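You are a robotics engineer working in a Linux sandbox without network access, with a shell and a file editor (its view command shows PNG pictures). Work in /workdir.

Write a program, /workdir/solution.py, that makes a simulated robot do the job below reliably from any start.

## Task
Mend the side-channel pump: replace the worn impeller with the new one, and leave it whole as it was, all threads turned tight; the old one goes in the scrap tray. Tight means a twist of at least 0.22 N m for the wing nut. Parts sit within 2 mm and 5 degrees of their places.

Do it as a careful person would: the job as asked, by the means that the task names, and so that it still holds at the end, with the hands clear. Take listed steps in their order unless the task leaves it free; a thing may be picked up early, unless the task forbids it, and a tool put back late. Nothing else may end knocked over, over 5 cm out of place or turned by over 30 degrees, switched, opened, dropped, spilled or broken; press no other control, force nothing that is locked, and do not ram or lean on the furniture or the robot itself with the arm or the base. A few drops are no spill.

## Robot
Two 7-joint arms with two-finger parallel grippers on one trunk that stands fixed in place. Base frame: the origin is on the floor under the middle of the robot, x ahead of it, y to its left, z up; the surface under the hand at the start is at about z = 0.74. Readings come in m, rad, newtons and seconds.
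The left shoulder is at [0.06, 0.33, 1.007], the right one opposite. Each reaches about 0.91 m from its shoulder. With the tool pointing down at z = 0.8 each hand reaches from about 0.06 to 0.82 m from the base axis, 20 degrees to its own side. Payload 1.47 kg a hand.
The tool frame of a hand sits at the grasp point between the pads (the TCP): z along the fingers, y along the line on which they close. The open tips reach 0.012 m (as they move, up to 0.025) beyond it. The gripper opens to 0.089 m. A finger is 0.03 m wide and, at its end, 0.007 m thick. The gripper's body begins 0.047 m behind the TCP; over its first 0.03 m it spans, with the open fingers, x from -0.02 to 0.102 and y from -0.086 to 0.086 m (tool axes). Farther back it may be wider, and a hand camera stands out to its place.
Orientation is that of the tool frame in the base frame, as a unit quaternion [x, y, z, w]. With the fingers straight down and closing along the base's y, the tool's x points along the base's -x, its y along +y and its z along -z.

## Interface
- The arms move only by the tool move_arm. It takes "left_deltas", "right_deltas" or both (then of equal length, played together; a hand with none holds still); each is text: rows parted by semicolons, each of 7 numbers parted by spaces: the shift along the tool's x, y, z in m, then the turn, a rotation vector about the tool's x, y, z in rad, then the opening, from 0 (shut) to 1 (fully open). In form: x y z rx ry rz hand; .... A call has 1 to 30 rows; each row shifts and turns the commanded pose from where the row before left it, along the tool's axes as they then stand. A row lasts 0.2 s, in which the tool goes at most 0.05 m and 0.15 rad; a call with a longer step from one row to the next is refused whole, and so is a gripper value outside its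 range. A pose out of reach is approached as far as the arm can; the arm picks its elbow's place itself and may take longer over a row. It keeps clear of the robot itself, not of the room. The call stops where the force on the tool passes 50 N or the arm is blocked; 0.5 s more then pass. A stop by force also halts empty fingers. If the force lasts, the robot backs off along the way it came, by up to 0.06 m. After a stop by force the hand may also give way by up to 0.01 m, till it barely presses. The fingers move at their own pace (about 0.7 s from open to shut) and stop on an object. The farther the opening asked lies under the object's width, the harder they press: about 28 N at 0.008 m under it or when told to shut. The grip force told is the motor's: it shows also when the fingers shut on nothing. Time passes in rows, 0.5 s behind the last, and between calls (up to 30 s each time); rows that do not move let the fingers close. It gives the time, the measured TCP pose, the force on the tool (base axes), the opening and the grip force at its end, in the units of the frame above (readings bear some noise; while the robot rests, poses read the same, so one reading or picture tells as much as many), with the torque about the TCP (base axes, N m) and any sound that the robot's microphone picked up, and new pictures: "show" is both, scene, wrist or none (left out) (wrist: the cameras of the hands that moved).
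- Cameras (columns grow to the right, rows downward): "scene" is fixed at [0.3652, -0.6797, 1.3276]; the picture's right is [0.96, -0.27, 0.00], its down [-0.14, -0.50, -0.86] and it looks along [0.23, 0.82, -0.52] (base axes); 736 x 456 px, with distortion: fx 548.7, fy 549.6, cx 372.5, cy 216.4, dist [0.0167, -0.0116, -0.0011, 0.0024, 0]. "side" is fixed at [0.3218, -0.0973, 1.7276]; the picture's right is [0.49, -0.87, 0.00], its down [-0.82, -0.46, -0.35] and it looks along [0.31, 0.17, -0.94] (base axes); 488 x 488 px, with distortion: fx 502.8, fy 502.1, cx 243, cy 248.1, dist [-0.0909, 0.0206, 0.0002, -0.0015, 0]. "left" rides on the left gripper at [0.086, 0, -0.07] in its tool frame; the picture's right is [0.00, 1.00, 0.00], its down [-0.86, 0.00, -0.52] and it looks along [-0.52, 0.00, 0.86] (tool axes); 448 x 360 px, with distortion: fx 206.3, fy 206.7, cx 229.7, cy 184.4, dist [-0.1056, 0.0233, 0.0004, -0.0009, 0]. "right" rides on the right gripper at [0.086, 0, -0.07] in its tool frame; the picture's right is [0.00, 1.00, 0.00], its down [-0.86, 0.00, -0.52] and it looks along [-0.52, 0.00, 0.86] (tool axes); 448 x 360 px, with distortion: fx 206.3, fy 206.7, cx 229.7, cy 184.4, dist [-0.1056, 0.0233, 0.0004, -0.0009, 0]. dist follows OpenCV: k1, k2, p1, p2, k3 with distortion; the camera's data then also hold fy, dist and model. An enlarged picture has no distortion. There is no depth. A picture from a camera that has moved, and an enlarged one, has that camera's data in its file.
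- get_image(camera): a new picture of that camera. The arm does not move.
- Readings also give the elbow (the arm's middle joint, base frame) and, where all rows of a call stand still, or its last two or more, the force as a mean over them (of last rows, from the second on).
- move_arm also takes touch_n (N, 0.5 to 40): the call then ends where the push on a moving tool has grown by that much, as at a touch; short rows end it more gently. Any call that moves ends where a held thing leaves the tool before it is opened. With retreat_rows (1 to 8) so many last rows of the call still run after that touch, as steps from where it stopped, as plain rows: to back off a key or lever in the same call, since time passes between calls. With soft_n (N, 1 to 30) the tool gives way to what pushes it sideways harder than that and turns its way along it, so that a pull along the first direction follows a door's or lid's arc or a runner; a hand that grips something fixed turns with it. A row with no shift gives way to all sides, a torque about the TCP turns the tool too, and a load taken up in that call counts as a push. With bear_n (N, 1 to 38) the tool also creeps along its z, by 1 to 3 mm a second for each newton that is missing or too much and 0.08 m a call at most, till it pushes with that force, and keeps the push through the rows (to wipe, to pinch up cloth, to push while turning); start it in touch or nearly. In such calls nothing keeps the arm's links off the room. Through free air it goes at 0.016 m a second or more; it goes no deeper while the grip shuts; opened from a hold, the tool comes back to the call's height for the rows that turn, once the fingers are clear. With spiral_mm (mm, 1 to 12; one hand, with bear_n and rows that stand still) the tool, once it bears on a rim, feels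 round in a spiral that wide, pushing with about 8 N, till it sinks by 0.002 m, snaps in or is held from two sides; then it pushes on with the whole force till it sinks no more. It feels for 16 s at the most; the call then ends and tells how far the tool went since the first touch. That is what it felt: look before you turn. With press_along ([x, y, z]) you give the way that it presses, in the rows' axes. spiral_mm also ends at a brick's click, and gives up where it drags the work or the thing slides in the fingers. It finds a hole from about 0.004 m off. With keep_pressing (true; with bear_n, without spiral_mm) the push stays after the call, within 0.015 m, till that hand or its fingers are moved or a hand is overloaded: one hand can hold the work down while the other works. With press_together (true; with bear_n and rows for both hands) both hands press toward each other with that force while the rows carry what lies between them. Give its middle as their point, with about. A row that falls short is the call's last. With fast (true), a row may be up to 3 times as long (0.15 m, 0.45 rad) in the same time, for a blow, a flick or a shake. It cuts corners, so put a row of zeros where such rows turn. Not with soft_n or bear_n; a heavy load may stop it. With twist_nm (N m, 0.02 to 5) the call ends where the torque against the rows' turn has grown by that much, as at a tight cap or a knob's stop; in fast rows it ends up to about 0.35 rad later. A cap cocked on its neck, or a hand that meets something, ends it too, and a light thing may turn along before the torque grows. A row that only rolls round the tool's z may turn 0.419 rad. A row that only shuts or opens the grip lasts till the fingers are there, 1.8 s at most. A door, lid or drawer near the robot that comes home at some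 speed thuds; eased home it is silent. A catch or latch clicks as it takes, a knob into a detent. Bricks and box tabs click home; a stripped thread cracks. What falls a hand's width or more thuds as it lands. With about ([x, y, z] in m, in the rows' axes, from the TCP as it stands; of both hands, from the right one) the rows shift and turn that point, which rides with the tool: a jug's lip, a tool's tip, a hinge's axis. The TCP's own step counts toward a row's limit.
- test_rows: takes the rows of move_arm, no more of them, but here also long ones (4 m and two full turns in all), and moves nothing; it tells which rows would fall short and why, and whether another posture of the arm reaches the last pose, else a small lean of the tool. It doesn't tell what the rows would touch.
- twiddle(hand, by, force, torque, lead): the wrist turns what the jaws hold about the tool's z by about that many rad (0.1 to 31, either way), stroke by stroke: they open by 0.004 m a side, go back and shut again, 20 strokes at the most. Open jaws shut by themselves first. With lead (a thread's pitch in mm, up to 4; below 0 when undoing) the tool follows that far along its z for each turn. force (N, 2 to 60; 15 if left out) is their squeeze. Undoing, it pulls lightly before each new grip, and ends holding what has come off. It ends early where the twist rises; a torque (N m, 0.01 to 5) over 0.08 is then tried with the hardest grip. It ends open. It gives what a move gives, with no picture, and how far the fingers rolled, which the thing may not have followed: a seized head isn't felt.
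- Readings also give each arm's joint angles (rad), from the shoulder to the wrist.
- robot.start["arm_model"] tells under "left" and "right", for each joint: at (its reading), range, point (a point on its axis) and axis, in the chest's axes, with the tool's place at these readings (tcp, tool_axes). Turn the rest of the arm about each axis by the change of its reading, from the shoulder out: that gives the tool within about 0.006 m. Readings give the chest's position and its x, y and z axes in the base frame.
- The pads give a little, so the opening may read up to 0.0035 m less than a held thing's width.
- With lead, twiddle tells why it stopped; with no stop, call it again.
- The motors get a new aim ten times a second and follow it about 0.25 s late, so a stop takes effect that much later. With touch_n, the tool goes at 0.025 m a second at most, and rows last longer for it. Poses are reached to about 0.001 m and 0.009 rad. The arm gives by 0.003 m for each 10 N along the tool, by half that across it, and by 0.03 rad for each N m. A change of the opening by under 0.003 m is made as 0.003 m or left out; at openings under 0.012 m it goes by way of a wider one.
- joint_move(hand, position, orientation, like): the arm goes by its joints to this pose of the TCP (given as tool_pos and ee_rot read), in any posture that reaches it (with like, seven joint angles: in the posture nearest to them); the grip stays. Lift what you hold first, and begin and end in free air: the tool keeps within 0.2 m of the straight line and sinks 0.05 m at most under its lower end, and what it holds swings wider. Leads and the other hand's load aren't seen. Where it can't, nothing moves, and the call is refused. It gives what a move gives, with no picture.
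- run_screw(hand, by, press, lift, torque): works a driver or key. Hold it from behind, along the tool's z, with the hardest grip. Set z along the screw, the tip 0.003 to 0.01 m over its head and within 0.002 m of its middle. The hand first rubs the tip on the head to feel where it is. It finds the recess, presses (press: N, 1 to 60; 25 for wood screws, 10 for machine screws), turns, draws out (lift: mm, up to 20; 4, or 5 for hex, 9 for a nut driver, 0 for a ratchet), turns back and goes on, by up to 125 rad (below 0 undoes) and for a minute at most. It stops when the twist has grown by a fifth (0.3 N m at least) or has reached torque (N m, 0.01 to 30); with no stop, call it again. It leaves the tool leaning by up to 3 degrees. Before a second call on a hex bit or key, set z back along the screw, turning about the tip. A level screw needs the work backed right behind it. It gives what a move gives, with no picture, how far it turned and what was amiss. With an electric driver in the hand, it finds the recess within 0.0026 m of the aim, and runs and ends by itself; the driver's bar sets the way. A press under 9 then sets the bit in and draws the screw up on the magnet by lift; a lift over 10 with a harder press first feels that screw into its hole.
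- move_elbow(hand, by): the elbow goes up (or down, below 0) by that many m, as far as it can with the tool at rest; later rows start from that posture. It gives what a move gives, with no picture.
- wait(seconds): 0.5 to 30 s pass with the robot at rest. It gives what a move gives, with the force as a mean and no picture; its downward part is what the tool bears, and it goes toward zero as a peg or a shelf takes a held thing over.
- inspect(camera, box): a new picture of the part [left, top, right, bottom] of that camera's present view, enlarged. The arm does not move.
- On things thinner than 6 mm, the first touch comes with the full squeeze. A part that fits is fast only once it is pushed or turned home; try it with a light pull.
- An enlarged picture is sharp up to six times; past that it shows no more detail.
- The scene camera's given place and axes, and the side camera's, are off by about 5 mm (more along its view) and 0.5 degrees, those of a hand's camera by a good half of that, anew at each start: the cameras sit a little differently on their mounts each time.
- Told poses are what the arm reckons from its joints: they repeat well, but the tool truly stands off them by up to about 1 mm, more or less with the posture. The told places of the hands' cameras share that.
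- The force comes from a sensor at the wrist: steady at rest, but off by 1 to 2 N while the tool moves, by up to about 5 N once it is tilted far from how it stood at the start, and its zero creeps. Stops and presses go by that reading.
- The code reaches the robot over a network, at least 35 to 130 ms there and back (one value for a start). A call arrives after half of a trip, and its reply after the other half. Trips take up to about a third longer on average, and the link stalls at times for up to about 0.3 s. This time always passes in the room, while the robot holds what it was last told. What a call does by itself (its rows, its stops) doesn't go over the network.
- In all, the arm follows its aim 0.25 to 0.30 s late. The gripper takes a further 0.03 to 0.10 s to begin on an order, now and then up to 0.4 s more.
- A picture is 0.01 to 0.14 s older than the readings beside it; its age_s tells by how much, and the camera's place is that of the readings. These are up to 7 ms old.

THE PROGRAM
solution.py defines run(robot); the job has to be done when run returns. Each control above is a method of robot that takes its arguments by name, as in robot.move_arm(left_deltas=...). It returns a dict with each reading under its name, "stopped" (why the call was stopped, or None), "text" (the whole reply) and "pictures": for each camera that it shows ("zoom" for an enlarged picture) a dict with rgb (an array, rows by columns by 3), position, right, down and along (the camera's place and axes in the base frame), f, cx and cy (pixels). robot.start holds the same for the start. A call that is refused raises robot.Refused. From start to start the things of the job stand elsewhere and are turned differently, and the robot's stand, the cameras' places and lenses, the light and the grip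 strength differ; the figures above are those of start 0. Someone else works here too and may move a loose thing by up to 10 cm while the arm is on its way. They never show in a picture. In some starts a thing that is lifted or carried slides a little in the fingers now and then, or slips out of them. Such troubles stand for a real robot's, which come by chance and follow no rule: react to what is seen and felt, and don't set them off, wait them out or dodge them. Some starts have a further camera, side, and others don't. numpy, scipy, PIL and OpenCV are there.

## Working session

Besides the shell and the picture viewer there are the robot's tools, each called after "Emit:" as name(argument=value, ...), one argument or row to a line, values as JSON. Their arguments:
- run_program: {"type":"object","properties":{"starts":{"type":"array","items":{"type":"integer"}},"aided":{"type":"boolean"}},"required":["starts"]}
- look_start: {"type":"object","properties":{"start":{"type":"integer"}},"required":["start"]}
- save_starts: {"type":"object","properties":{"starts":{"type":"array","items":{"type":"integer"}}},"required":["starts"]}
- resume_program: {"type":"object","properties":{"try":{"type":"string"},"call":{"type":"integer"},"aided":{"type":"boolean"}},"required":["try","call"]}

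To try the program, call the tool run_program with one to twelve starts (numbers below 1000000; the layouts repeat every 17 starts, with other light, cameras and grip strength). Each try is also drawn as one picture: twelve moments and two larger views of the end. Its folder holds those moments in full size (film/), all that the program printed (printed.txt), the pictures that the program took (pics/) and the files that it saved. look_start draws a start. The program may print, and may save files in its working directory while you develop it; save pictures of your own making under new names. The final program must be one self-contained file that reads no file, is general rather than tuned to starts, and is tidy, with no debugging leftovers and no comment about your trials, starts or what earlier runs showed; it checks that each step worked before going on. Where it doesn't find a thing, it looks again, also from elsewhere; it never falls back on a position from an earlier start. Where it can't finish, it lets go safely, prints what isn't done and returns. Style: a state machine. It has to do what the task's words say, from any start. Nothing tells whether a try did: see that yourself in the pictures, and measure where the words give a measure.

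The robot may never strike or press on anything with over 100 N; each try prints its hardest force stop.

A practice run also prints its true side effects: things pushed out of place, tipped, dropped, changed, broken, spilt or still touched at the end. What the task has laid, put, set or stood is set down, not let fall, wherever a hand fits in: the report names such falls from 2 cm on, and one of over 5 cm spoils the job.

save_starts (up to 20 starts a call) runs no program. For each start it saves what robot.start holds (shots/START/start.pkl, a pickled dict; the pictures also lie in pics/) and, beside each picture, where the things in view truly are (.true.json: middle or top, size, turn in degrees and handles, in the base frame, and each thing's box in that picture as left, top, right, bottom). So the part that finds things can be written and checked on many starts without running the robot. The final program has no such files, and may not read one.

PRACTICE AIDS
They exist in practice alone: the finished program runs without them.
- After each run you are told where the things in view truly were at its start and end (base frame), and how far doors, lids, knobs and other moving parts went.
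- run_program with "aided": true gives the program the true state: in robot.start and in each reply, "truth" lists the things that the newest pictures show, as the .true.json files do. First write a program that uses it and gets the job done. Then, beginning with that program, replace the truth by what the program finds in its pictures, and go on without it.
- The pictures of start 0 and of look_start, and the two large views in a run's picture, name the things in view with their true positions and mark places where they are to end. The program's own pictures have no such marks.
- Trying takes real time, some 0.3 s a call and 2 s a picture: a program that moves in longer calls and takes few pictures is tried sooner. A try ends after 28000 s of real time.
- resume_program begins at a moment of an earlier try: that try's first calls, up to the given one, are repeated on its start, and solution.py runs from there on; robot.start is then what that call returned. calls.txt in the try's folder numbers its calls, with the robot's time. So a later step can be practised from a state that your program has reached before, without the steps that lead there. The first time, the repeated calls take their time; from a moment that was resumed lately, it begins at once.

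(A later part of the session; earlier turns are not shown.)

```bash
cd /workdir; cat src/a_head.py src/b_shapes.py
```

```text
"""Replace the impeller of the side-channel pump.

The parts are found by fitting their shapes to the edges in the wrist cameras' pictures. A state
machine takes the pump apart, scraps the worn impeller, and builds the pump up with the new one.
Poses are 4 x 4 matrices; a part's origin is the middle of its foot, with z along its axis.
"""
import collections
import enum
import functools
import itertools
import math

import cv2
import numpy as np
from scipy.optimize import least_squares
from scipy.spatial import ConvexHull
from scipy.spatial.transform import Rotation

MM = 0.001
DEG = math.pi / 180
BENCH = 0.74
UP = np.array([0.0, 0.0, 1.0])


# ---------------------------------------------------------------- poses

def pose(position=(0, 0, 0), turn=(0, 0, 0)):
    """Pose from a position and a rotation vector."""
    matrix = np.eye(4)
    matrix[:3, :3] = cv2.Rodrigues(np.array(turn, float))[0]
    matrix[:3, 3] = position
    return matrix


def level(position=(0, 0, 0), yaw=0.0):
    return pose(position, (0, 0, yaw))


def lifted(matrix, height):
    return pose((0, 0, height)) @ matrix


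def nudged(matrix, step):
    """Shift a pose and turn it about its own origin, both along the outer frame's axes."""
    moved = pose(turn=step[3:]) @ matrix
    moved[:3, 3] = matrix[:3, 3] + step[:3]
    return moved


def inverse(matrix):
    return np.linalg.inv(matrix)


def apply(matrix, points):
    return np.asarray(points, float) @ matrix[:3, :3].T + matrix[:3, 3]


def turn_between(start, end):
    """Rotation vector from one pose to another, in the first one's axes."""
    return Rotation.from_matrix(start[:3, :3].T @ end[:3, :3]).as_rotvec()


def heading(matrix):
    """Yaw of a part, or of a tool that points down, taken from its y axis."""
    return math.atan2(-matrix[0, 1], matrix[1, 1])


def pointing(position, yaw, lean=(0, 0, 0)):
    """Pose of a tool that points down at this yaw and is then leant by a rotation vector."""
    return pose(position, lean) @ level(yaw=yaw) @ pose(turn=(0, math.pi, 0))


def yaw_and_lean(tool):
    axis = np.cross(-UP, tool[:3, 2])
    lean = axis * math.atan2(np.linalg.norm(axis), -tool[2, 2]) / max(np.linalg.norm(axis), 1e-9)
    return heading(pose(turn=-lean) @ tool), lean


def tilt(matrix):
    return math.acos(np.clip(matrix[2, 2], -1, 1))


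def slant(tool):
    """The angle by which a tool's fingers are off straight down."""
    return math.pi - tilt(tool)


def wrapped(angle, period=2 * math.pi):
    return (angle + period / 2) % period - period / 2


def apart(first, second):
    """Horizontal distance between two poses."""
    return float(np.linalg.norm(first[:2, 3] - second[:2, 3]))


# ---------------------------------------------------------------- shapes

class Shape:
    """A body made of convex solids, with the rims of its holes. Both are given as points in mm."""

    def __init__(self, solids, rims=(), spacing=2.5):
        self.solids = [np.asarray(solid, float) * MM for solid in solids]
        self.planes = []
        lines = []
        for solid in self.solids:
            hull = ConvexHull(solid)
            self.planes.append(np.unique(hull.equations.round(6), axis=0))
            for face, neighbours in enumerate(hull.neighbors):
                for other in neighbours[neighbours > face]:
                    ends = solid[np.intersect1d(hull.simplices[face], hull.simplices[other])]
                    normals = hull.equations[[face, other], :3]
                    if normals[0] @ normals[1] < 0.9999:
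                        lines.append((*ends, *normals, normals[0] @ normals[1] < 0.85))
        for points, facing in rims:
            points = np.asarray(points, float) * MM
            lines += [(a, b, facing * UP, facing * UP, True)
                      for a, b in zip(points, np.roll(points, 1, axis=0))]
        samples = []
        for a, b, left, right, sharp in lines:
            length = np.linalg.norm(b - a)
            count = max(1, round(length / (spacing * MM)))
            samples += [(a + (b - a) * (i + 0.5) / count, (b - a) / length, left, right, sharp)
                        for i in range(count)]
        self.points, self.tangents, self.left, self.right, self.sharp = map(np.array, zip(*samples))
        self.corners = np.vstack(self.solids)
        self.core = np.vstack([0.4 * solid.mean(0) + 0.6 * solid for solid in self.solids])
        self.middle = (self.corners.min(0) + self.corners.max(0)) / 2
        self.radius = float(np.linalg.norm(self.corners - self.middle, axis=1).max())

    def hides(self, points, eye):
        """Which of the points this shape hides from the eye (all in the shape's frame)."""
        hidden = np.zeros(len(points), bool)
        for planes in self.planes:
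            height = points @ planes[:, :3].T + planes[:, 3] + 0.15 * MM
            slope = (eye - points) @ planes[:, :3].T
            crossing = -height / np.where(np.abs(slope) < 1e-12, 1e-12, slope)
            enters = np.where(slope < 0, crossing, 0).max(1)
            leaves = np.where(slope >= 0, crossing, 1).min(1)
            hidden |= np.maximum(enters, 0) < np.minimum(leaves, 1)
        return hidden

    def edges(self, at, eye, screens, most=None):
        """Points and tangents of the edges that are seen from the eye."""
        own_eye = apply(inverse(at), eye)
        sight = own_eye - self.points
        left, right = (sight * self.left).sum(1) > 0, (sight * self.right).sum(1) > 0
        index = np.flatnonzero((left != right) | (self.sharp & left))
        if most and len(index) > most:
            index = np.random.default_rng(0).choice(index, most, replace=False)
        index = index[~self.hides(self.points[index], own_eye)]
        index = index[in_sight(apply(at, self.points[index]), eye, screens)]
        return self.points[index], self.tangents[index]

    def clearance(self, points):
        """A lower bound of each point's distance from the shape, below zero inside it."""
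        return np.min([(points @ planes[:, :3].T + planes[:, 3]).max(1) for planes in self.planes], 0)

    def lowest(self, at):
        return float(apply(at, self.corners)[:, 2].min())

    def gap(self, at, other, other_at):
        """About how far this shape is from another, up to 2 cm."""
        between = inverse(other_at) @ at
        gaps = [0.02]
        for shape, points in ((other, apply(between, self.points)), (self, apply(inverse(between), other.points))):
            near = ((points > shape.corners.min(0) - 0.02) & (points < shape.corners.max(0) + 0.02)).all(1)
            gaps.append(shape.clearance(points[near]).min(initial=0.02))
        return min(gaps)


def in_sight(points, eye, screens):
    """Which of the points none of the screens, (shape, pose) pairs, hides from the eye."""
    seen = np.ones(len(points), bool)
    for shape, at in screens:
        seen &= ~shape.hides(apply(inverse(at), points), apply(inverse(at), eye))
    return seen


def ring(radius, z, y=0.0, sides=None):
    sides = sides or int(np.clip(4 * round(radius * 0.7), 16, 48))
    angles = np.arange(sides) * 2 * math.pi / sides
    return np.column_stack([radius * np.sin(angles), y + radius * np.cos(angles), np.full(sides, z)])


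def lathed(profile, y=0.0, sides=None):
    """Solid of revolution from (radius, z) pairs."""
    sides = sides or len(ring(max(radius for radius, _ in profile), 0))
    return np.vstack([ring(radius, z, y, sides) for radius, z in profile])


def block(xs, ys, zs):
    return np.array([(x, y, z) for x in xs for y in ys for z in zs], float)


def flange(bottom, top):
    """The two-eared outline that housing, plate and cover share."""
    return np.vstack([ring(radius, z, y, 36) for z in (bottom, top)
                      for radius, y in ((43, 0), (13, STUD_Y), (13, -STUD_Y))])


def stacked(*pieces):
    """Solids and rims of several (solids, rims, height) pieces, one above the other."""
    return ([solid + (0, 0, z) for solids, _, z in pieces for solid in solids],
            [(points + (0, 0, z), facing) for _, rims, z in pieces for points, facing in rims])


STUD_Y = 62.0
STUDS = (-STUD_Y, STUD_Y)
IMPELLER_Z, PLATE_Z, COVER_Z, NUT_Z, SHAFT_TOP, STUD_TOP = 30.5, 44.0, 49.0, 68.0, 53.0, 75.8
PITCH = 1.25 * MM
VANE_STEP = 30 * DEG

HOUSING = ([block((-63.4, 63.4), (-93.2, 93.2), (0, 10.7)), lathed([(41, 11), (41, 31.5)]), flange(31.5, 44),
            lathed([(11, -61), (11, -30)])[:, [2, 0, 1]] + (0, 0, 23.3),
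            lathed([(11.8, -72), (11.8, -61)])[:, [2, 0, 1]] + (0, 0, 23.3)]
           + [lathed([(4, 44), (4, STUD_TOP - 1.2), (2.8, STUD_TOP)], y) for y in STUDS],
           [(ring(32.8, 44), 1)])
BOLTS = [lathed([(8.5, 10), (8.5, 17)]) + (x, y, 0) for x in (-51, 51) for y in (-83, 83)], []
SHAFT = [lathed([(5.8, 30), (5.8, 50.7), (3.75, SHAFT_TOP)], sides=6)], []
PORT = np.array([(r * math.cos(a * DEG), r * math.sin(a * DEG), 5.2)
                 for r, way in ((24, 1), (31, -1)) for a in range(-28 * way, 29 * way, 8 * way)])
PLATE = ([flange(0, 5.2), lathed([(21, 5.2), (21, 17), (19.6, 18.4)])],
         [(ring(13, 18.4), 1), (PORT, 1), (PORT * (-1, 1, 1), 1), (ring(13, 0), -1)]
         + [(ring(4.9, z, y), facing) for y in STUDS for z, facing in ((5.2, 1), (0, -1))])
COVER = ([flange(0, 7.6), lathed([(33, 7.6), (33, 17.5)]), lathed([(18, 17.5), (18, 37.1), (17.1, 38)])]
         + [lathed([(10.9, 7.6), (10.9, 18.3), (10.2, 19)], y) for y in STUDS],
         [(ring(11.8, 38), 1)]
         + [(ring(4.8, z, y), facing) for y in STUDS for z, facing in ((19, 1), (0, -1))])
IMPELLER = ([lathed([(17.8, 0), (17.8, 13.4)]), lathed([(12.05, 13.4), (12.05, 27.2), (11.2, 28)])]
            + [apply(level(yaw=k * VANE_STEP), block((17, 31.9), (-1.55, 1.55), (0, 13.4)))
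               for k in range(12)],
            [(ring(6.1, 28, sides=6), 1), (ring(6.1, 0, sides=6), -1)])
WING = [(6.5, 3), (11.1, 3.9), (19, 11.8), (19.4, 17.8), (15.8, 20.8), (11, 19.2), (6, 10.8)]
NUT = ([lathed([(8.45, 0), (8.45, 9.3), (6.9, 10.7)])]
       + [np.array([(way * x, y, z) for x, z in WING for y in (-2, 2)]) for way in (1, -1)],
       [(ring(4.25, 10.7), 1), (ring(4.25, 0), -1)])
TRAY = ([block((-60, 60), (-70, 70), (0, 4))]
        + [block((way * 56, way * 60), (-70, 70), (0, 35)) for way in (1, -1)]
        + [block((-60, 60), (way * 66, way * 70), (0, 35)) for way in (1, -1)], [])

CLOSED_PUMP = Shape(*stacked((*HOUSING, 0), (*PLATE, PLATE_Z), (*COVER, COVER_Z)))
OPEN_PUMP = Shape(*stacked((*HOUSING, 0), (*BOLTS, 0)))
SHAFT_SHAPE = Shape(*SHAFT, spacing=0.7)
PLATE_SHAPE = Shape(*PLATE)
COVER_SHAPE = Shape(*COVER)
IMPELLER_SHAPE = Shape(*IMPELLER, spacing=1.5)
BORE_SHAPE = Shape([lathed([(6.1, 27.9), (6.1, 28)], sides=6)], spacing=0.7)
NUT_SHAPE = Shape(*NUT, spacing=0.8)
TRAY_SHAPE = Shape(*TRAY, spacing=4)


def fingertip(opening):
    """How far the fingertips reach beyond the TCP at this opening."""
    return math.sqrt(0.055 ** 2 - (opening / 2 - 0.009) ** 2) - 0.030


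@functools.lru_cache(maxsize=None)
def gripper_shape(opening):
    """Body, wrist, camera, fingers and links in the tool's frame."""
    inner, tip = opening / 2 / MM, fingertip(opening) / MM
    solids = [block((-20, 40), (-60, 60), (-150, -47)), lathed([(40, -77), (65, -108), (65, -290)], sides=12),
              [(x, y, z) for x, z in ((104, -72), (76, -89), (60, -100), (104, -100)) for y in (-22, 22)]]
    for way in (1, -1):
        solids += [block((-15, 15), (way * inner, way * (inner + 7.5)), (tip - 45, tip)),
                   block((-15, 15), (way * inner, way * (inner + 15)), (tip - 45, tip - 15)),
                   np.vstack([block((-16, 16), (way * (inner + 2), way * (inner + 30)), (tip - 32,)),
                              block((-16, 16), (way * 5, way * (inner + 42)), (-47,))])]
    return Shape(solids, spacing=6)
```

```bash
cd /workdir; cat src/c_view.py src/d_hand.py
```

```text
# ---------------------------------------------------------------- pictures and fitting

# Leeway of a fit: the spread that is expected of the three shifts and the three turns.
STANDING = (20 * MM, 20 * MM, 0.1 * MM, 0.1 * DEG, 0.1 * DEG, 20 * DEG)
LOOSE = (20 * MM, 20 * MM, 10 * MM, 10 * DEG, 10 * DEG, 20 * DEG)
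IN_JAWS = (1.5 * MM, 0.7 * MM, 2 * MM, 0.5 * DEG, 3 * DEG, 3 * DEG)
MOUNT = (3 * MM,) * 3 + (0.4 * DEG,) * 3
POOR_MATCH, GOOD_MATCH, SURE_MATCH, PLAIN_MATCH = 0.35, 0.45, 0.55, 0.62
BARE_TINT = 0.16


class View:
    """A picture with its camera's pose and the things that stand in its way."""

    def __init__(self, picture, mount, screens, bench_tint=0.0):
        self.rgb = picture["rgb"]
        self.size = np.array(self.rgb.shape[1::-1])
        self.focal = np.array([picture["f"], picture.get("fy", picture["f"])])
        self.centre = np.array([picture["cx"], picture["cy"]])
        self.told = pose(picture["position"])
        self.told[:3, :3] = np.column_stack([picture["right"], picture["down"], picture["along"]])
        self.screens = screens
        self.tone = cv2.GaussianBlur(np.sqrt(self.rgb.astype(np.float32) + 4), (0, 0), 0.8)
        self.faint = max(0.12, 2.2 * float(np.median(np.linalg.norm(np.diff(self.tone, axis=0), axis=2))))
        self.tint = 2 * np.log(self.tone[..., ::2] / self.tone[..., 1:2]) - bench_tint
        self.remount(mount)

    def remount(self, mount):
        """Correct the camera's told pose by a shift and a turn in its own axes."""
        self.camera = self.told @ pose(mount[:3], mount[3:])
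        self.eye = self.camera[:3, 3]

    def project(self, points):
        seen = (np.atleast_2d(points) - self.eye) @ self.camera[:3, :3]
        return self.centre + self.focal * seen[:, :2] / np.maximum(seen[:, 2:], 1e-3)

    def on_plane(self, pixel, z):
        """The point at height z that a pixel shows."""
        ray = self.camera[:3, :3] @ [*((pixel - self.centre) / self.focal), 1]
        return self.eye + ray * (z - self.eye[2]) / min(ray[2], -0.05)

    def inside(self, pixels):
        return ((pixels >= 2) & (pixels < self.size - 3)).all(-1)

    def scale(self, point):
        """Pixels per metre at a point."""
        return self.focal[0] / max(0.01, (point - self.eye) @ self.camera[:3, 2])

    def tints_at(self, points):
        """Red and blue against green, less the bench's, at those points that are in the picture."""
        pixels = self.project(points)
        columns, rows = np.round(pixels[self.inside(pixels) & in_sight(points, self.eye, self.screens)]).T
        return self.tint[rows.astype(int), columns.astype(int)]

    def bare_share(self, points):
        """The share of the points at which the picture shows the bare bench."""
        return (np.linalg.norm(self.tints_at(points), axis=1) < BARE_TINT).sum() / max(1, len(points))

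    def patches(self, thing):
        """Pixels in the middle of the patches that have the thing's colour; first those on bare bench."""
        mask = thing.has_tint(self.tint).astype(np.float32)
        width = 0.5 * thing.shape.radius * self.scale(self.on_plane(self.centre, BENCH))
        response = cv2.GaussianBlur(mask, (0, 0), width) - cv2.GaussianBlur(mask, (0, 0), 2.5 * width)
        peaks = (response == cv2.dilate(response, np.ones((round(3 * width),) * 2))) & (response > 0.03)
        bare = (np.linalg.norm(self.tint, axis=2) < BARE_TINT).astype(np.float32)
        response *= cv2.GaussianBlur(bare, (0, 0), 3 * width) ** 2
        return np.argwhere(peaks)[np.argsort(-response[peaks])][:, ::-1]

    def outline(self, shape, at, most=None):
        """The shape's edge points in this picture: own coordinates, pixels, normals in the picture."""
        points, tangents = shape.edges(at, self.eye, self.screens, most)
        pixels = self.project(apply(at, points))
        along = self.project(apply(at, points + 1e-4 * tangents)) - pixels
        normals = along[:, ::-1] * (1, -1) / (np.linalg.norm(along, axis=1, keepdims=True) + 1e-9)
        inside = self.inside(pixels)
        return points[inside], pixels[inside], normals[inside]

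    def nearest_edges(self, pixels, normals, reach):
        """Offset to the best edge across each normal, and how clear that edge is (0 to 1)."""
        if not len(pixels):
            return np.zeros(0), np.zeros(0)
        offsets = np.arange(-reach - 0.25, reach + 0.26, 0.25)
        grid = pixels[:, None] + normals[:, None] * offsets[:, None]

        def slope(way):
            ahead, behind = (cv2.remap(self.tone, (grid + half * way[:, None]).astype(np.float32), None,
                                       cv2.INTER_LINEAR, borderMode=cv2.BORDER_REPLICATE) for half in (0.5, -0.5))
            return np.linalg.norm(ahead - behind, axis=2)

        across, along = slope(normals), slope(normals[:, ::-1] * (1, -1))
        peak = (across[:, 1:-1] >= across[:, 2:]) & (across[:, 1:-1] > across[:, :-2])
        strength = (across * np.clip(2 - 3.5 * along / (across + 1e-6), 0, 1))[:, 1:-1] * peak
        best = (np.sqrt(strength) * np.exp(-(offsets[1:-1] / reach) ** 2)).argmax(1)
        index = np.arange(len(best)), best + 1
        aligned = np.clip(2 - 3.5 * along[index] / (across[index] + 1e-6), 0, 1)
        return offsets[best + 1], np.clip(strength[index[0], best] / self.faint - 0.6, 0, 1) * aligned

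    def match(self, shape, at):
        """The share of the shape's visible edges that the picture shows."""
        _, pixels, normals = self.outline(shape, at)
        if len(pixels) < 25:
            return 0.0
        slack = max(1.0, 0.3 * MM * self.scale(at[:3, 3]))
        offsets, clear = self.nearest_edges(pixels, normals, 2 * slack)
        return float(np.mean(clear * np.exp(-0.5 * (offsets / slack) ** 2)))

    def likeness(self, thing, at):
        """The match of a thing's edges, or zero if what lies there has another colour or is its twin."""
        tints = self.tints_at(apply(at, thing.shape.core))
        if not len(tints) or thing.has_tint(tints).mean() < 0.3 or thing.is_twin(at):
            return 0.0
        return self.match(thing.shape, at)

    def sweep(self, shape, guesses, span, keep=3):
        """Slide each guessed pose over the picture, up to `span` away, and return the best places."""
        scale = self.scale(apply(guesses[0], shape.middle))
        shrink = min(1.0, 45 / (shape.radius * scale))
        small = cv2.resize(self.tone, None, fx=shrink, fy=shrink, interpolation=cv2.INTER_AREA)
        across, down = (cv2.Sobel(small, cv2.CV_32F, *order) / 8 for order in ((1, 0), (0, 1)))
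        xx, yy, xy = (across ** 2).sum(2), (down ** 2).sum(2), (across * down).sum(2)
        strength, direction = np.sqrt(xx + yy), 0.5 * np.arctan2(2 * xy, xx - yy)
        clear = np.clip(strength / max(0.15, 3 * float(np.median(strength))) - 0.3, 0, 1)
        reach, bins = max(2, round(span * scale * shrink)), 12
        maps = [cv2.dilate(clear * np.cos(direction - k * math.pi / bins) ** 8, np.ones((3, 3)))
                for k in range(bins)]
        maps = [np.pad(cv2.GaussianBlur(response, (0, 0), 0.8), reach + 1) for response in maps]
        found = []
        for guess in guesses:
            _, pixels, normals = self.outline(shape, guess, most=350)
            total = np.zeros((2 * reach + 1, 2 * reach + 1), np.float32)
            kinds = np.round(np.arctan2(normals[:, 1], normals[:, 0]) * bins / math.pi).astype(int) % bins
            for (u, v), kind in zip(np.round((pixels + 0.5) * shrink + 0.5).astype(int), kinds):
                total += maps[kind][v:v + 2 * reach + 1, u:u + 2 * reach + 1]
            _, best, _, peak = cv2.minMaxLoc(total)
            old = apply(guess, shape.middle)
            new = self.on_plane(self.project(old)[0] + (np.array(peak) - reach) / shrink, old[2])
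            found.append((best / (len(pixels) + 10), pose(new - old) @ guess))
        return [at for _, at in sorted(found, key=lambda pair: -pair[0])[:keep]]

    def best_fit(self, shape, guesses, span, leeway):
        fits = [fit([self], shape, guess, leeway) for guess in self.sweep(shape, guesses, span)]
        return max(fits, key=lambda at: self.match(shape, at))

    def recognise(self, thing, near, span, leeway, floors=(BENCH,)):
        """The thing's best pose near a guess: turned about the vertical or, failing that, tumbled on a floor."""
        fits = [self.best_fit(thing.shape, thing.turns(near), span, leeway)]
        if thing.tilts and self.likeness(thing, fits[0]) < PLAIN_MATCH:
            pixel = self.project(apply(near, thing.shape.middle))[0]
            for floor in floors:
                place = self.on_plane(pixel, floor + thing.shape.middle[2])
                fits.append(self.best_fit(thing.shape, thing.tumbles(place, floor), span, LOOSE))
        return max(fits, key=lambda at: self.likeness(thing, at))


def edge_pairs(view, shape, at, reach):
    """Points of the shape's edges, with the pixel, the normal and the weight of each one's match."""
    points, pixels, normals = view.outline(shape, at)
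    offsets, clear = view.nearest_edges(pixels, normals, reach)
    return view, points, pixels + normals * offsets[:, None], normals, np.sqrt(clear)


def solve(placed, x, pairs, noise):
    """The x, in units of its leeway, at which the pose placed(x) agrees best with the edge pairs."""
    weights = np.concatenate([pair[4] for pair in pairs])

    def errors(x):
        at = placed(x)
        misses = np.concatenate([((view.project(apply(at, points)) - pixels) * normals).sum(1)
                                 for view, points, pixels, normals, _ in pairs])
        return np.concatenate([0.3 * weights * np.sign(misses) * np.sqrt(np.log1p((misses / noise) ** 2)), x])

    return least_squares(errors, x, method="lm", ftol=1e-4, max_nfev=12 * len(x)).x


def fit(views, shape, at, leeway, frame=np.eye(4), reaches=(8, 5, 3, 2, 1.5)):
    """Move a pose, within a leeway along the frame's axes, until the shape's edges lie on the pictures'."""
    start, x = inverse(frame) @ at, np.zeros(6)

    def placed(x):
        return frame @ nudged(start, x * leeway)

    for reach in reaches:
        x = solve(placed, x, [edge_pairs(view, shape, placed(x), reach) for view in views], 0.35 * reach)
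    return placed(x)


def crossing(views, points):
    """Where the views' lines of sight to their points come nearest to each other."""
    rays = [(point - view.eye) / np.linalg.norm(point - view.eye) for view, point in zip(views, points)]
    across = [np.eye(3) - np.outer(ray, ray) for ray in rays]
    return np.linalg.solve(sum(across), sum(matrix @ view.eye for matrix, view in zip(across, views)))


def fit_mount(views, shape, poses):
    """The camera's mount, and the pose of a standing shape, from where each view alone puts it."""
    x = np.zeros(12)

    def placed(x):
        for view in views:
            view.remount(x[6:] * MOUNT)
        return nudged(poses[0], x[:6] * STANDING)

    pairs = [edge_pairs(view, shape, at, 2) for view, at in zip(views, poses)]
    for noise in (20, 4):
        x = solve(placed, x, pairs, noise)
    for reach in (4, 3, 2, 1.5, 1.5):
        x = solve(placed, x, [edge_pairs(view, shape, placed(x), reach) for view in views], 0.35 * reach)
    return x[6:] * MOUNT, placed(x)


# ---------------------------------------------------------------- the hands

FULL_OPENING = 0.089
TRAVEL_Z, CLEAR_Z = BENCH + 0.137, BENCH + 0.090   # of the TCP, and of all that it carries
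# A hand's wind is its roll against the arm's plane: 0 with the camera toward the shoulder. The
# wrist can't roll through that place, so all turns stay between these two winds.
LEAST_WIND, MOST_WIND = 20 * DEG, 340 * DEG
EASY_WIND = 35 * DEG
MOST_SLANT = 46 * DEG
ARM_LENGTH = 0.641
NO_TURN = (0, 0, 0)


def tipping(held, most_pitch):
    """The pitch of the hand that sets a part, held so, most nearly upright, and the tilt that is left."""
    pitches = 0.0, min(math.atan2(held[0, 2], -held[2, 2]) % (2 * math.pi), most_pitch)
    return min(((pitch, slant(pose(turn=(0, pitch, 0)) @ held)) for pitch in pitches),
               key=lambda pair: 0.3 * pair[0] + pair[1])


class Trouble(Exception):
    """A step didn't work out."""


class Hand:
    """One arm with its gripper and camera. Every move is reckoned from the measured pose."""

    def __init__(self, robot, side):
        self.robot, self.side = robot, side
        self.sign = 1 if side == "left" else -1
        self.shoulder = np.array([0.06, 0.33 * self.sign, 1.007])
        self.reading = robot.start
        self.lens = self.reading["pictures"][side]
        self.mount = np.zeros(6)
        self.camera = inverse(self.tool) @ View(self.lens, self.mount, []).camera
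        self.bench_tint = None
        self.jaws = FULL_OPENING
        self.part = None
        self.held = None

    def read(self, name):
        return np.array(self.reading[f"{self.side}_{name}"])

    @property
    def tool(self):
        return pose(self.read("tool_pos"), Rotation.from_quat(self.read("ee_rot")).as_rotvec())

    @property
    def opening(self):
        return float(self.read("gripper_width"))

    @property
    def at_rest(self):
        return f"{self.side}_mean force" in self.reading

    @property
    def force(self):
        return self.read("mean force" if self.at_rest else "ft_force")

    def pause(self):
        self.reading = self.robot.wait(seconds=0.5)

    def twist(self, samples):
        """The mean torque about the vertical over some readings at rest."""
        torques = []
        for _ in range(samples):
            self.pause()
            torques.append(self.read("wrist_torque")[2])
        return float(np.mean(torques))

    # ---- reach

    def bearing(self, position):
        return math.atan2(position[1] - self.shoulder[1], position[0] - self.shoulder[0])

    def wind(self, tool):
        return self.sign * (yaw_and_lean(tool)[0] - self.bearing(tool[:3, 3])) % (2 * math.pi)

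    def wound(self):
        """The present wind, told from its twin a full turn away by the wrist's own angle."""
        wrist = self.read("joint angles")[6] + math.pi
        return wrist + wrapped(self.wind(self.tool) - wrist)

    def easy_wind(self):
        """The present wind, kept away from the wrist's stops."""
        return float(np.clip(self.wound(), EASY_WIND, 2 * math.pi - EASY_WIND))

    def over(self, position, z=TRAVEL_Z, wind=EASY_WIND):
        """The tool pose that points down over a place."""
        return pointing((*position[:2], z), self.bearing(position) + self.sign * wind)

    def reaches(self, tool):
        axis = tool[:3, 2]
        back = tool[:3, 3] - 0.247 * axis - self.shoulder
        outward = back - axis * (back @ axis)
        return np.linalg.norm(back - 0.076 * outward / np.linalg.norm(outward)) <= ARM_LENGTH

    def leant(self, tool, angle):
        """The pose, leant about its point so that the fingers turn away from the shoulder."""
        bearing = self.bearing(tool[:3, 3])
        return nudged(tool, angle * np.array([0, 0, 0, math.sin(bearing), -math.cos(bearing), 0]))

    def lean_needed(self, tool):
        return next((angle for angle in np.arange(0, MOST_SLANT, DEG) if self.reaches(self.leant(tool, angle))),
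                    math.inf)

    def leant_out(self, tool):
        """The pose, leant as far as the arm needs to reach it."""
        angle = self.lean_needed(tool)
        if angle > MOST_SLANT:
            raise Trouble(f"a place is out of the {self.side} hand's reach")
        return self.leant(tool, angle)

    # ---- the held part

    def askew(self):
        """The angle between the held part's axis and the fingers."""
        return slant(self.held)

    def lowest(self, tool):
        """The height of the lowest point of gripper and load, with the tool at this pose."""
        lowest = gripper_shape(round(self.opening, 3)).lowest(tool)
        return min(lowest, self.part.shape.lowest(tool @ self.held)) if self.part else lowest

    def upright(self, place, wind):
        """The pose in which the held part stands on a place while the hand has this wind."""
        return level(place, self.bearing(place) + self.sign * wind - yaw_and_lean(inverse(self.held))[0])

    def standing(self, place):
        """The tool pose that stands the held part on a place. A part that was taken lying is tipped
        up as far as the hand can lean over to its own side.
        """
        if self.askew() < 30 * DEG:
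            return self.upright(place, self.easy_wind()) @ inverse(self.held)
        pitch, _ = tipping(self.held, self.part.most_pitch)
        tool = self.over(place, wind=90 * DEG) @ pose(turn=(0, pitch, 0))
        tool[:3, 3] += place - apply(tool @ self.held, self.part.shape.middle)
        return lifted(tool, place[2] - self.lowest(tool))

    def let_go(self):
        """Note that the held part has left the hand where it is now."""
        part, self.part = self.part, None
        part.at = part.below(self.tool @ self.held)
        return part

    # ---- rows

    def row(self, shift=(0, 0, 0), turn=NO_TURN):
        return (*shift, *turn, min(1.0, self.jaws / FULL_OPENING))

    def rows_along(self, poses):
        return [self.row((inverse(a) @ b)[:3, 3], turn_between(a, b)) for a, b in zip(poses, poses[1:])]

    def rows_to(self, goal, step):
        """Rows of a straight move to a pose, rolling the way that the wrist can go."""
        start = self.tool
        (yaw, lean), (end_yaw, end_lean) = yaw_and_lean(start), yaw_and_lean(goal)
        shift, turn = goal[:3, 3] - start[:3, 3], wrapped(end_yaw - yaw)
        if abs(turn) > 5 * DEG or np.linalg.norm(shift) > 0.05:
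            turn = (self.sign * (self.wind(goal) - self.wound())
                    + self.bearing(goal[:3, 3]) - self.bearing(start[:3, 3]))
        swing = abs(turn) + np.linalg.norm(end_lean - lean)
        count = max(1, math.ceil(np.linalg.norm(shift) / step), math.ceil(swing / 0.145))
        return self.rows_along([pointing(start[:3, 3] + t * shift, yaw + t * turn, lean + t * (end_lean - lean))
                                for t in np.linspace(0, 1, count + 1)])

    def rows_to_roll(self, angle, advance=0.0, step=0.4):
        count = max(1, math.ceil(abs(angle) / step))
        return [self.row((0, 0, advance / count), (0, 0, angle / count))] * count

    def play(self, rows, **options):
        """Run the rows, and tell whether a touch, twist or spiral that was asked for ended them."""
        for first in range(0, len(rows), 30):
            text = "; ".join(" ".join(f"{value:.6f}" for value in row) for row in rows[first:first + 30])
            self.reading = self.robot.move_arm(**{f"{self.side}_deltas": text}, **options)
            stopped = self.reading["stopped"] or ""
            if self.part and ("left the tool" in stopped or self.opening < 2 * MM):
                raise Trouble(f"the {self.let_go().name} slipped out of the fingers")
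            if "asked" in stopped or "spiral_mm" in options:
                return True
            if stopped:
                raise Trouble(stopped)
        return False

    # ---- moves

    def move(self, goal, step=0.045, **options):
        touched = self.play(self.rows_to(goal, step), **options)
        if not touched and not options and np.linalg.norm(self.tool[:3, 3] - goal[:3, 3]) > 0.01:
            raise Trouble(f"the {self.side} arm fell short of its aim")
        return touched

    def shift(self, vector):
        """Shift the arm's aim, also where something holds the tool back, and come to rest."""
        self.play([self.row(self.tool[:3, :3].T @ vector), self.row(), self.row()])

    def settle(self, goal):
        """Move to a pose, and take out what the joints' friction leaves."""
        self.move(goal, 0.02)
        for _ in range(4):
            error = inverse(self.tool) @ goal
            turn = turn_between(self.tool, goal)
            if np.abs(error[:3, 3] / (1, 1, 4)).max() < 0.3 * MM and np.abs(turn).max() < 0.35 * DEG:
                break
            self.play([self.row(0.7 * error[:3, 3], 0.7 * turn)])

    def aloft(self, tool):
        """The pose, raised if need be to a height that clears everything on the bench."""
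        return self.leant_out(lifted(tool, max(0.0, TRAVEL_Z - tool[2, 3], CLEAR_Z - self.lowest(tool))))

    def travel(self, goal, jaws=None):
        """Go to a pose, or over it, clear of everything on the bench."""
        step = 0.03 if self.part else 0.045
        if self.aloft(self.tool)[2, 3] > self.tool[2, 3] + 0.005:
            self.move(self.aloft(self.tool), step)
        if slant(self.tool) > MOST_SLANT:
            self.move(self.aloft(self.over(self.tool[:3, 3], wind=self.wind(self.tool))), step)
        self.jaws = jaws or self.jaws
        goal = self.aloft(goal)
        roll = self.sign * (self.wound() - self.wind(goal))
        if abs(roll) > 1 + 4 * apart(goal, self.tool):
            self.play(self.rows_to_roll(roll, step=0.25 if self.part else 0.4))
        if apart(goal, self.tool) > 0.05:
            self.raise_elbow()
        self.move(goal, step)
        self.raise_elbow()

    def elbow_swing(self):
        """How far the elbow stands out of the upright plane through shoulder and tool."""
        bearing = self.bearing(self.tool[:3, 3])
        return abs((self.read("elbow") - self.shoulder) @ (-math.sin(bearing), math.cos(bearing), 0))

    def raise_elbow(self):
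        """Undo the sideways creep of the elbow that comes with rolling the wrist."""
        if self.elbow_swing() > 0.1:
            self.reading = self.robot.move_elbow(hand=self.side, by=0.2)

    def contorted(self):
        """Whether the shoulder has wound up so far that the arm needs a new posture."""
        return abs(self.read("joint angles")[0] + self.sign * self.bearing(self.tool[:3, 3])) > 1.2

    def take_posture(self, goal):
        """Go by the joints to a pose, with the elbow up and the wrist in the arm's plane."""
        like = [-self.sign * self.bearing(goal[:3, 3]), 0.5, 0, 1.6, 0, 1.1, self.wind(goal) - math.pi]
        self.reading = self.robot.joint_move(
            hand=self.side, position=goal[:3, 3].tolist(),
            orientation=Rotation.from_matrix(goal[:3, :3]).as_quat().tolist(), like=like)

    def set_jaws(self, opening):
        self.jaws = opening
        self.play([self.row()])

    def release(self):
        """Open the fingers. A hand that has tipped a part up backs off slowly, as that may lean on it."""
        self.let_go()
        self.set_jaws(min(FULL_OPENING, self.opening + 0.020))
        if slant(self.tool) > MOST_SLANT:
            self.move(self.tool @ pose((0, 0, -0.07)), 0.007)

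    # ---- pictures

    def look(self, centre=None, radius=None, past_part=False):
        """An enlarged picture of a ball round a point, or one of the camera's whole view."""
        if not self.at_rest:
            self.pause()
        size = np.array(self.lens["rgb"].shape[1::-1])
        box = np.array([(0, 0), size])
        if centre is not None:
            seen = apply(inverse(self.tool @ self.camera), centre)
            flat = seen[:2] / max(seen[2], 0.01)
            k1, k2 = self.lens["dist"][:2]
            bend = 1 + k1 * min(flat @ flat, 2) + k2 * min(flat @ flat, 2) ** 2
            pixel = np.clip((self.lens["cx"], self.lens["cy"]) + self.lens["f"] * bend * flat, 0, size)
            half = size / size[1] * max(30, self.lens["f"] * radius / max(seen[2], 0.01))
            box = np.clip([pixel - half, pixel + half], 0, size)
        picture = self.robot.inspect(camera=self.side, box=[int(edge) for edge in box.flat])["pictures"]["zoom"]
        screens = [(gripper_shape(round(self.opening, 3)), self.tool)]
        if past_part:
            screens.append((self.part.shape, self.tool @ self.held))
        if self.bench_tint is None and centre is None:
            tint = View(picture, self.mount, screens).tint
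            self.bench_tint = np.median(tint[:len(tint) // 2].reshape(-1, 2), axis=0)
        if self.bench_tint is None:
            self.look()
        return View(picture, self.mount, screens, self.bench_tint)
```

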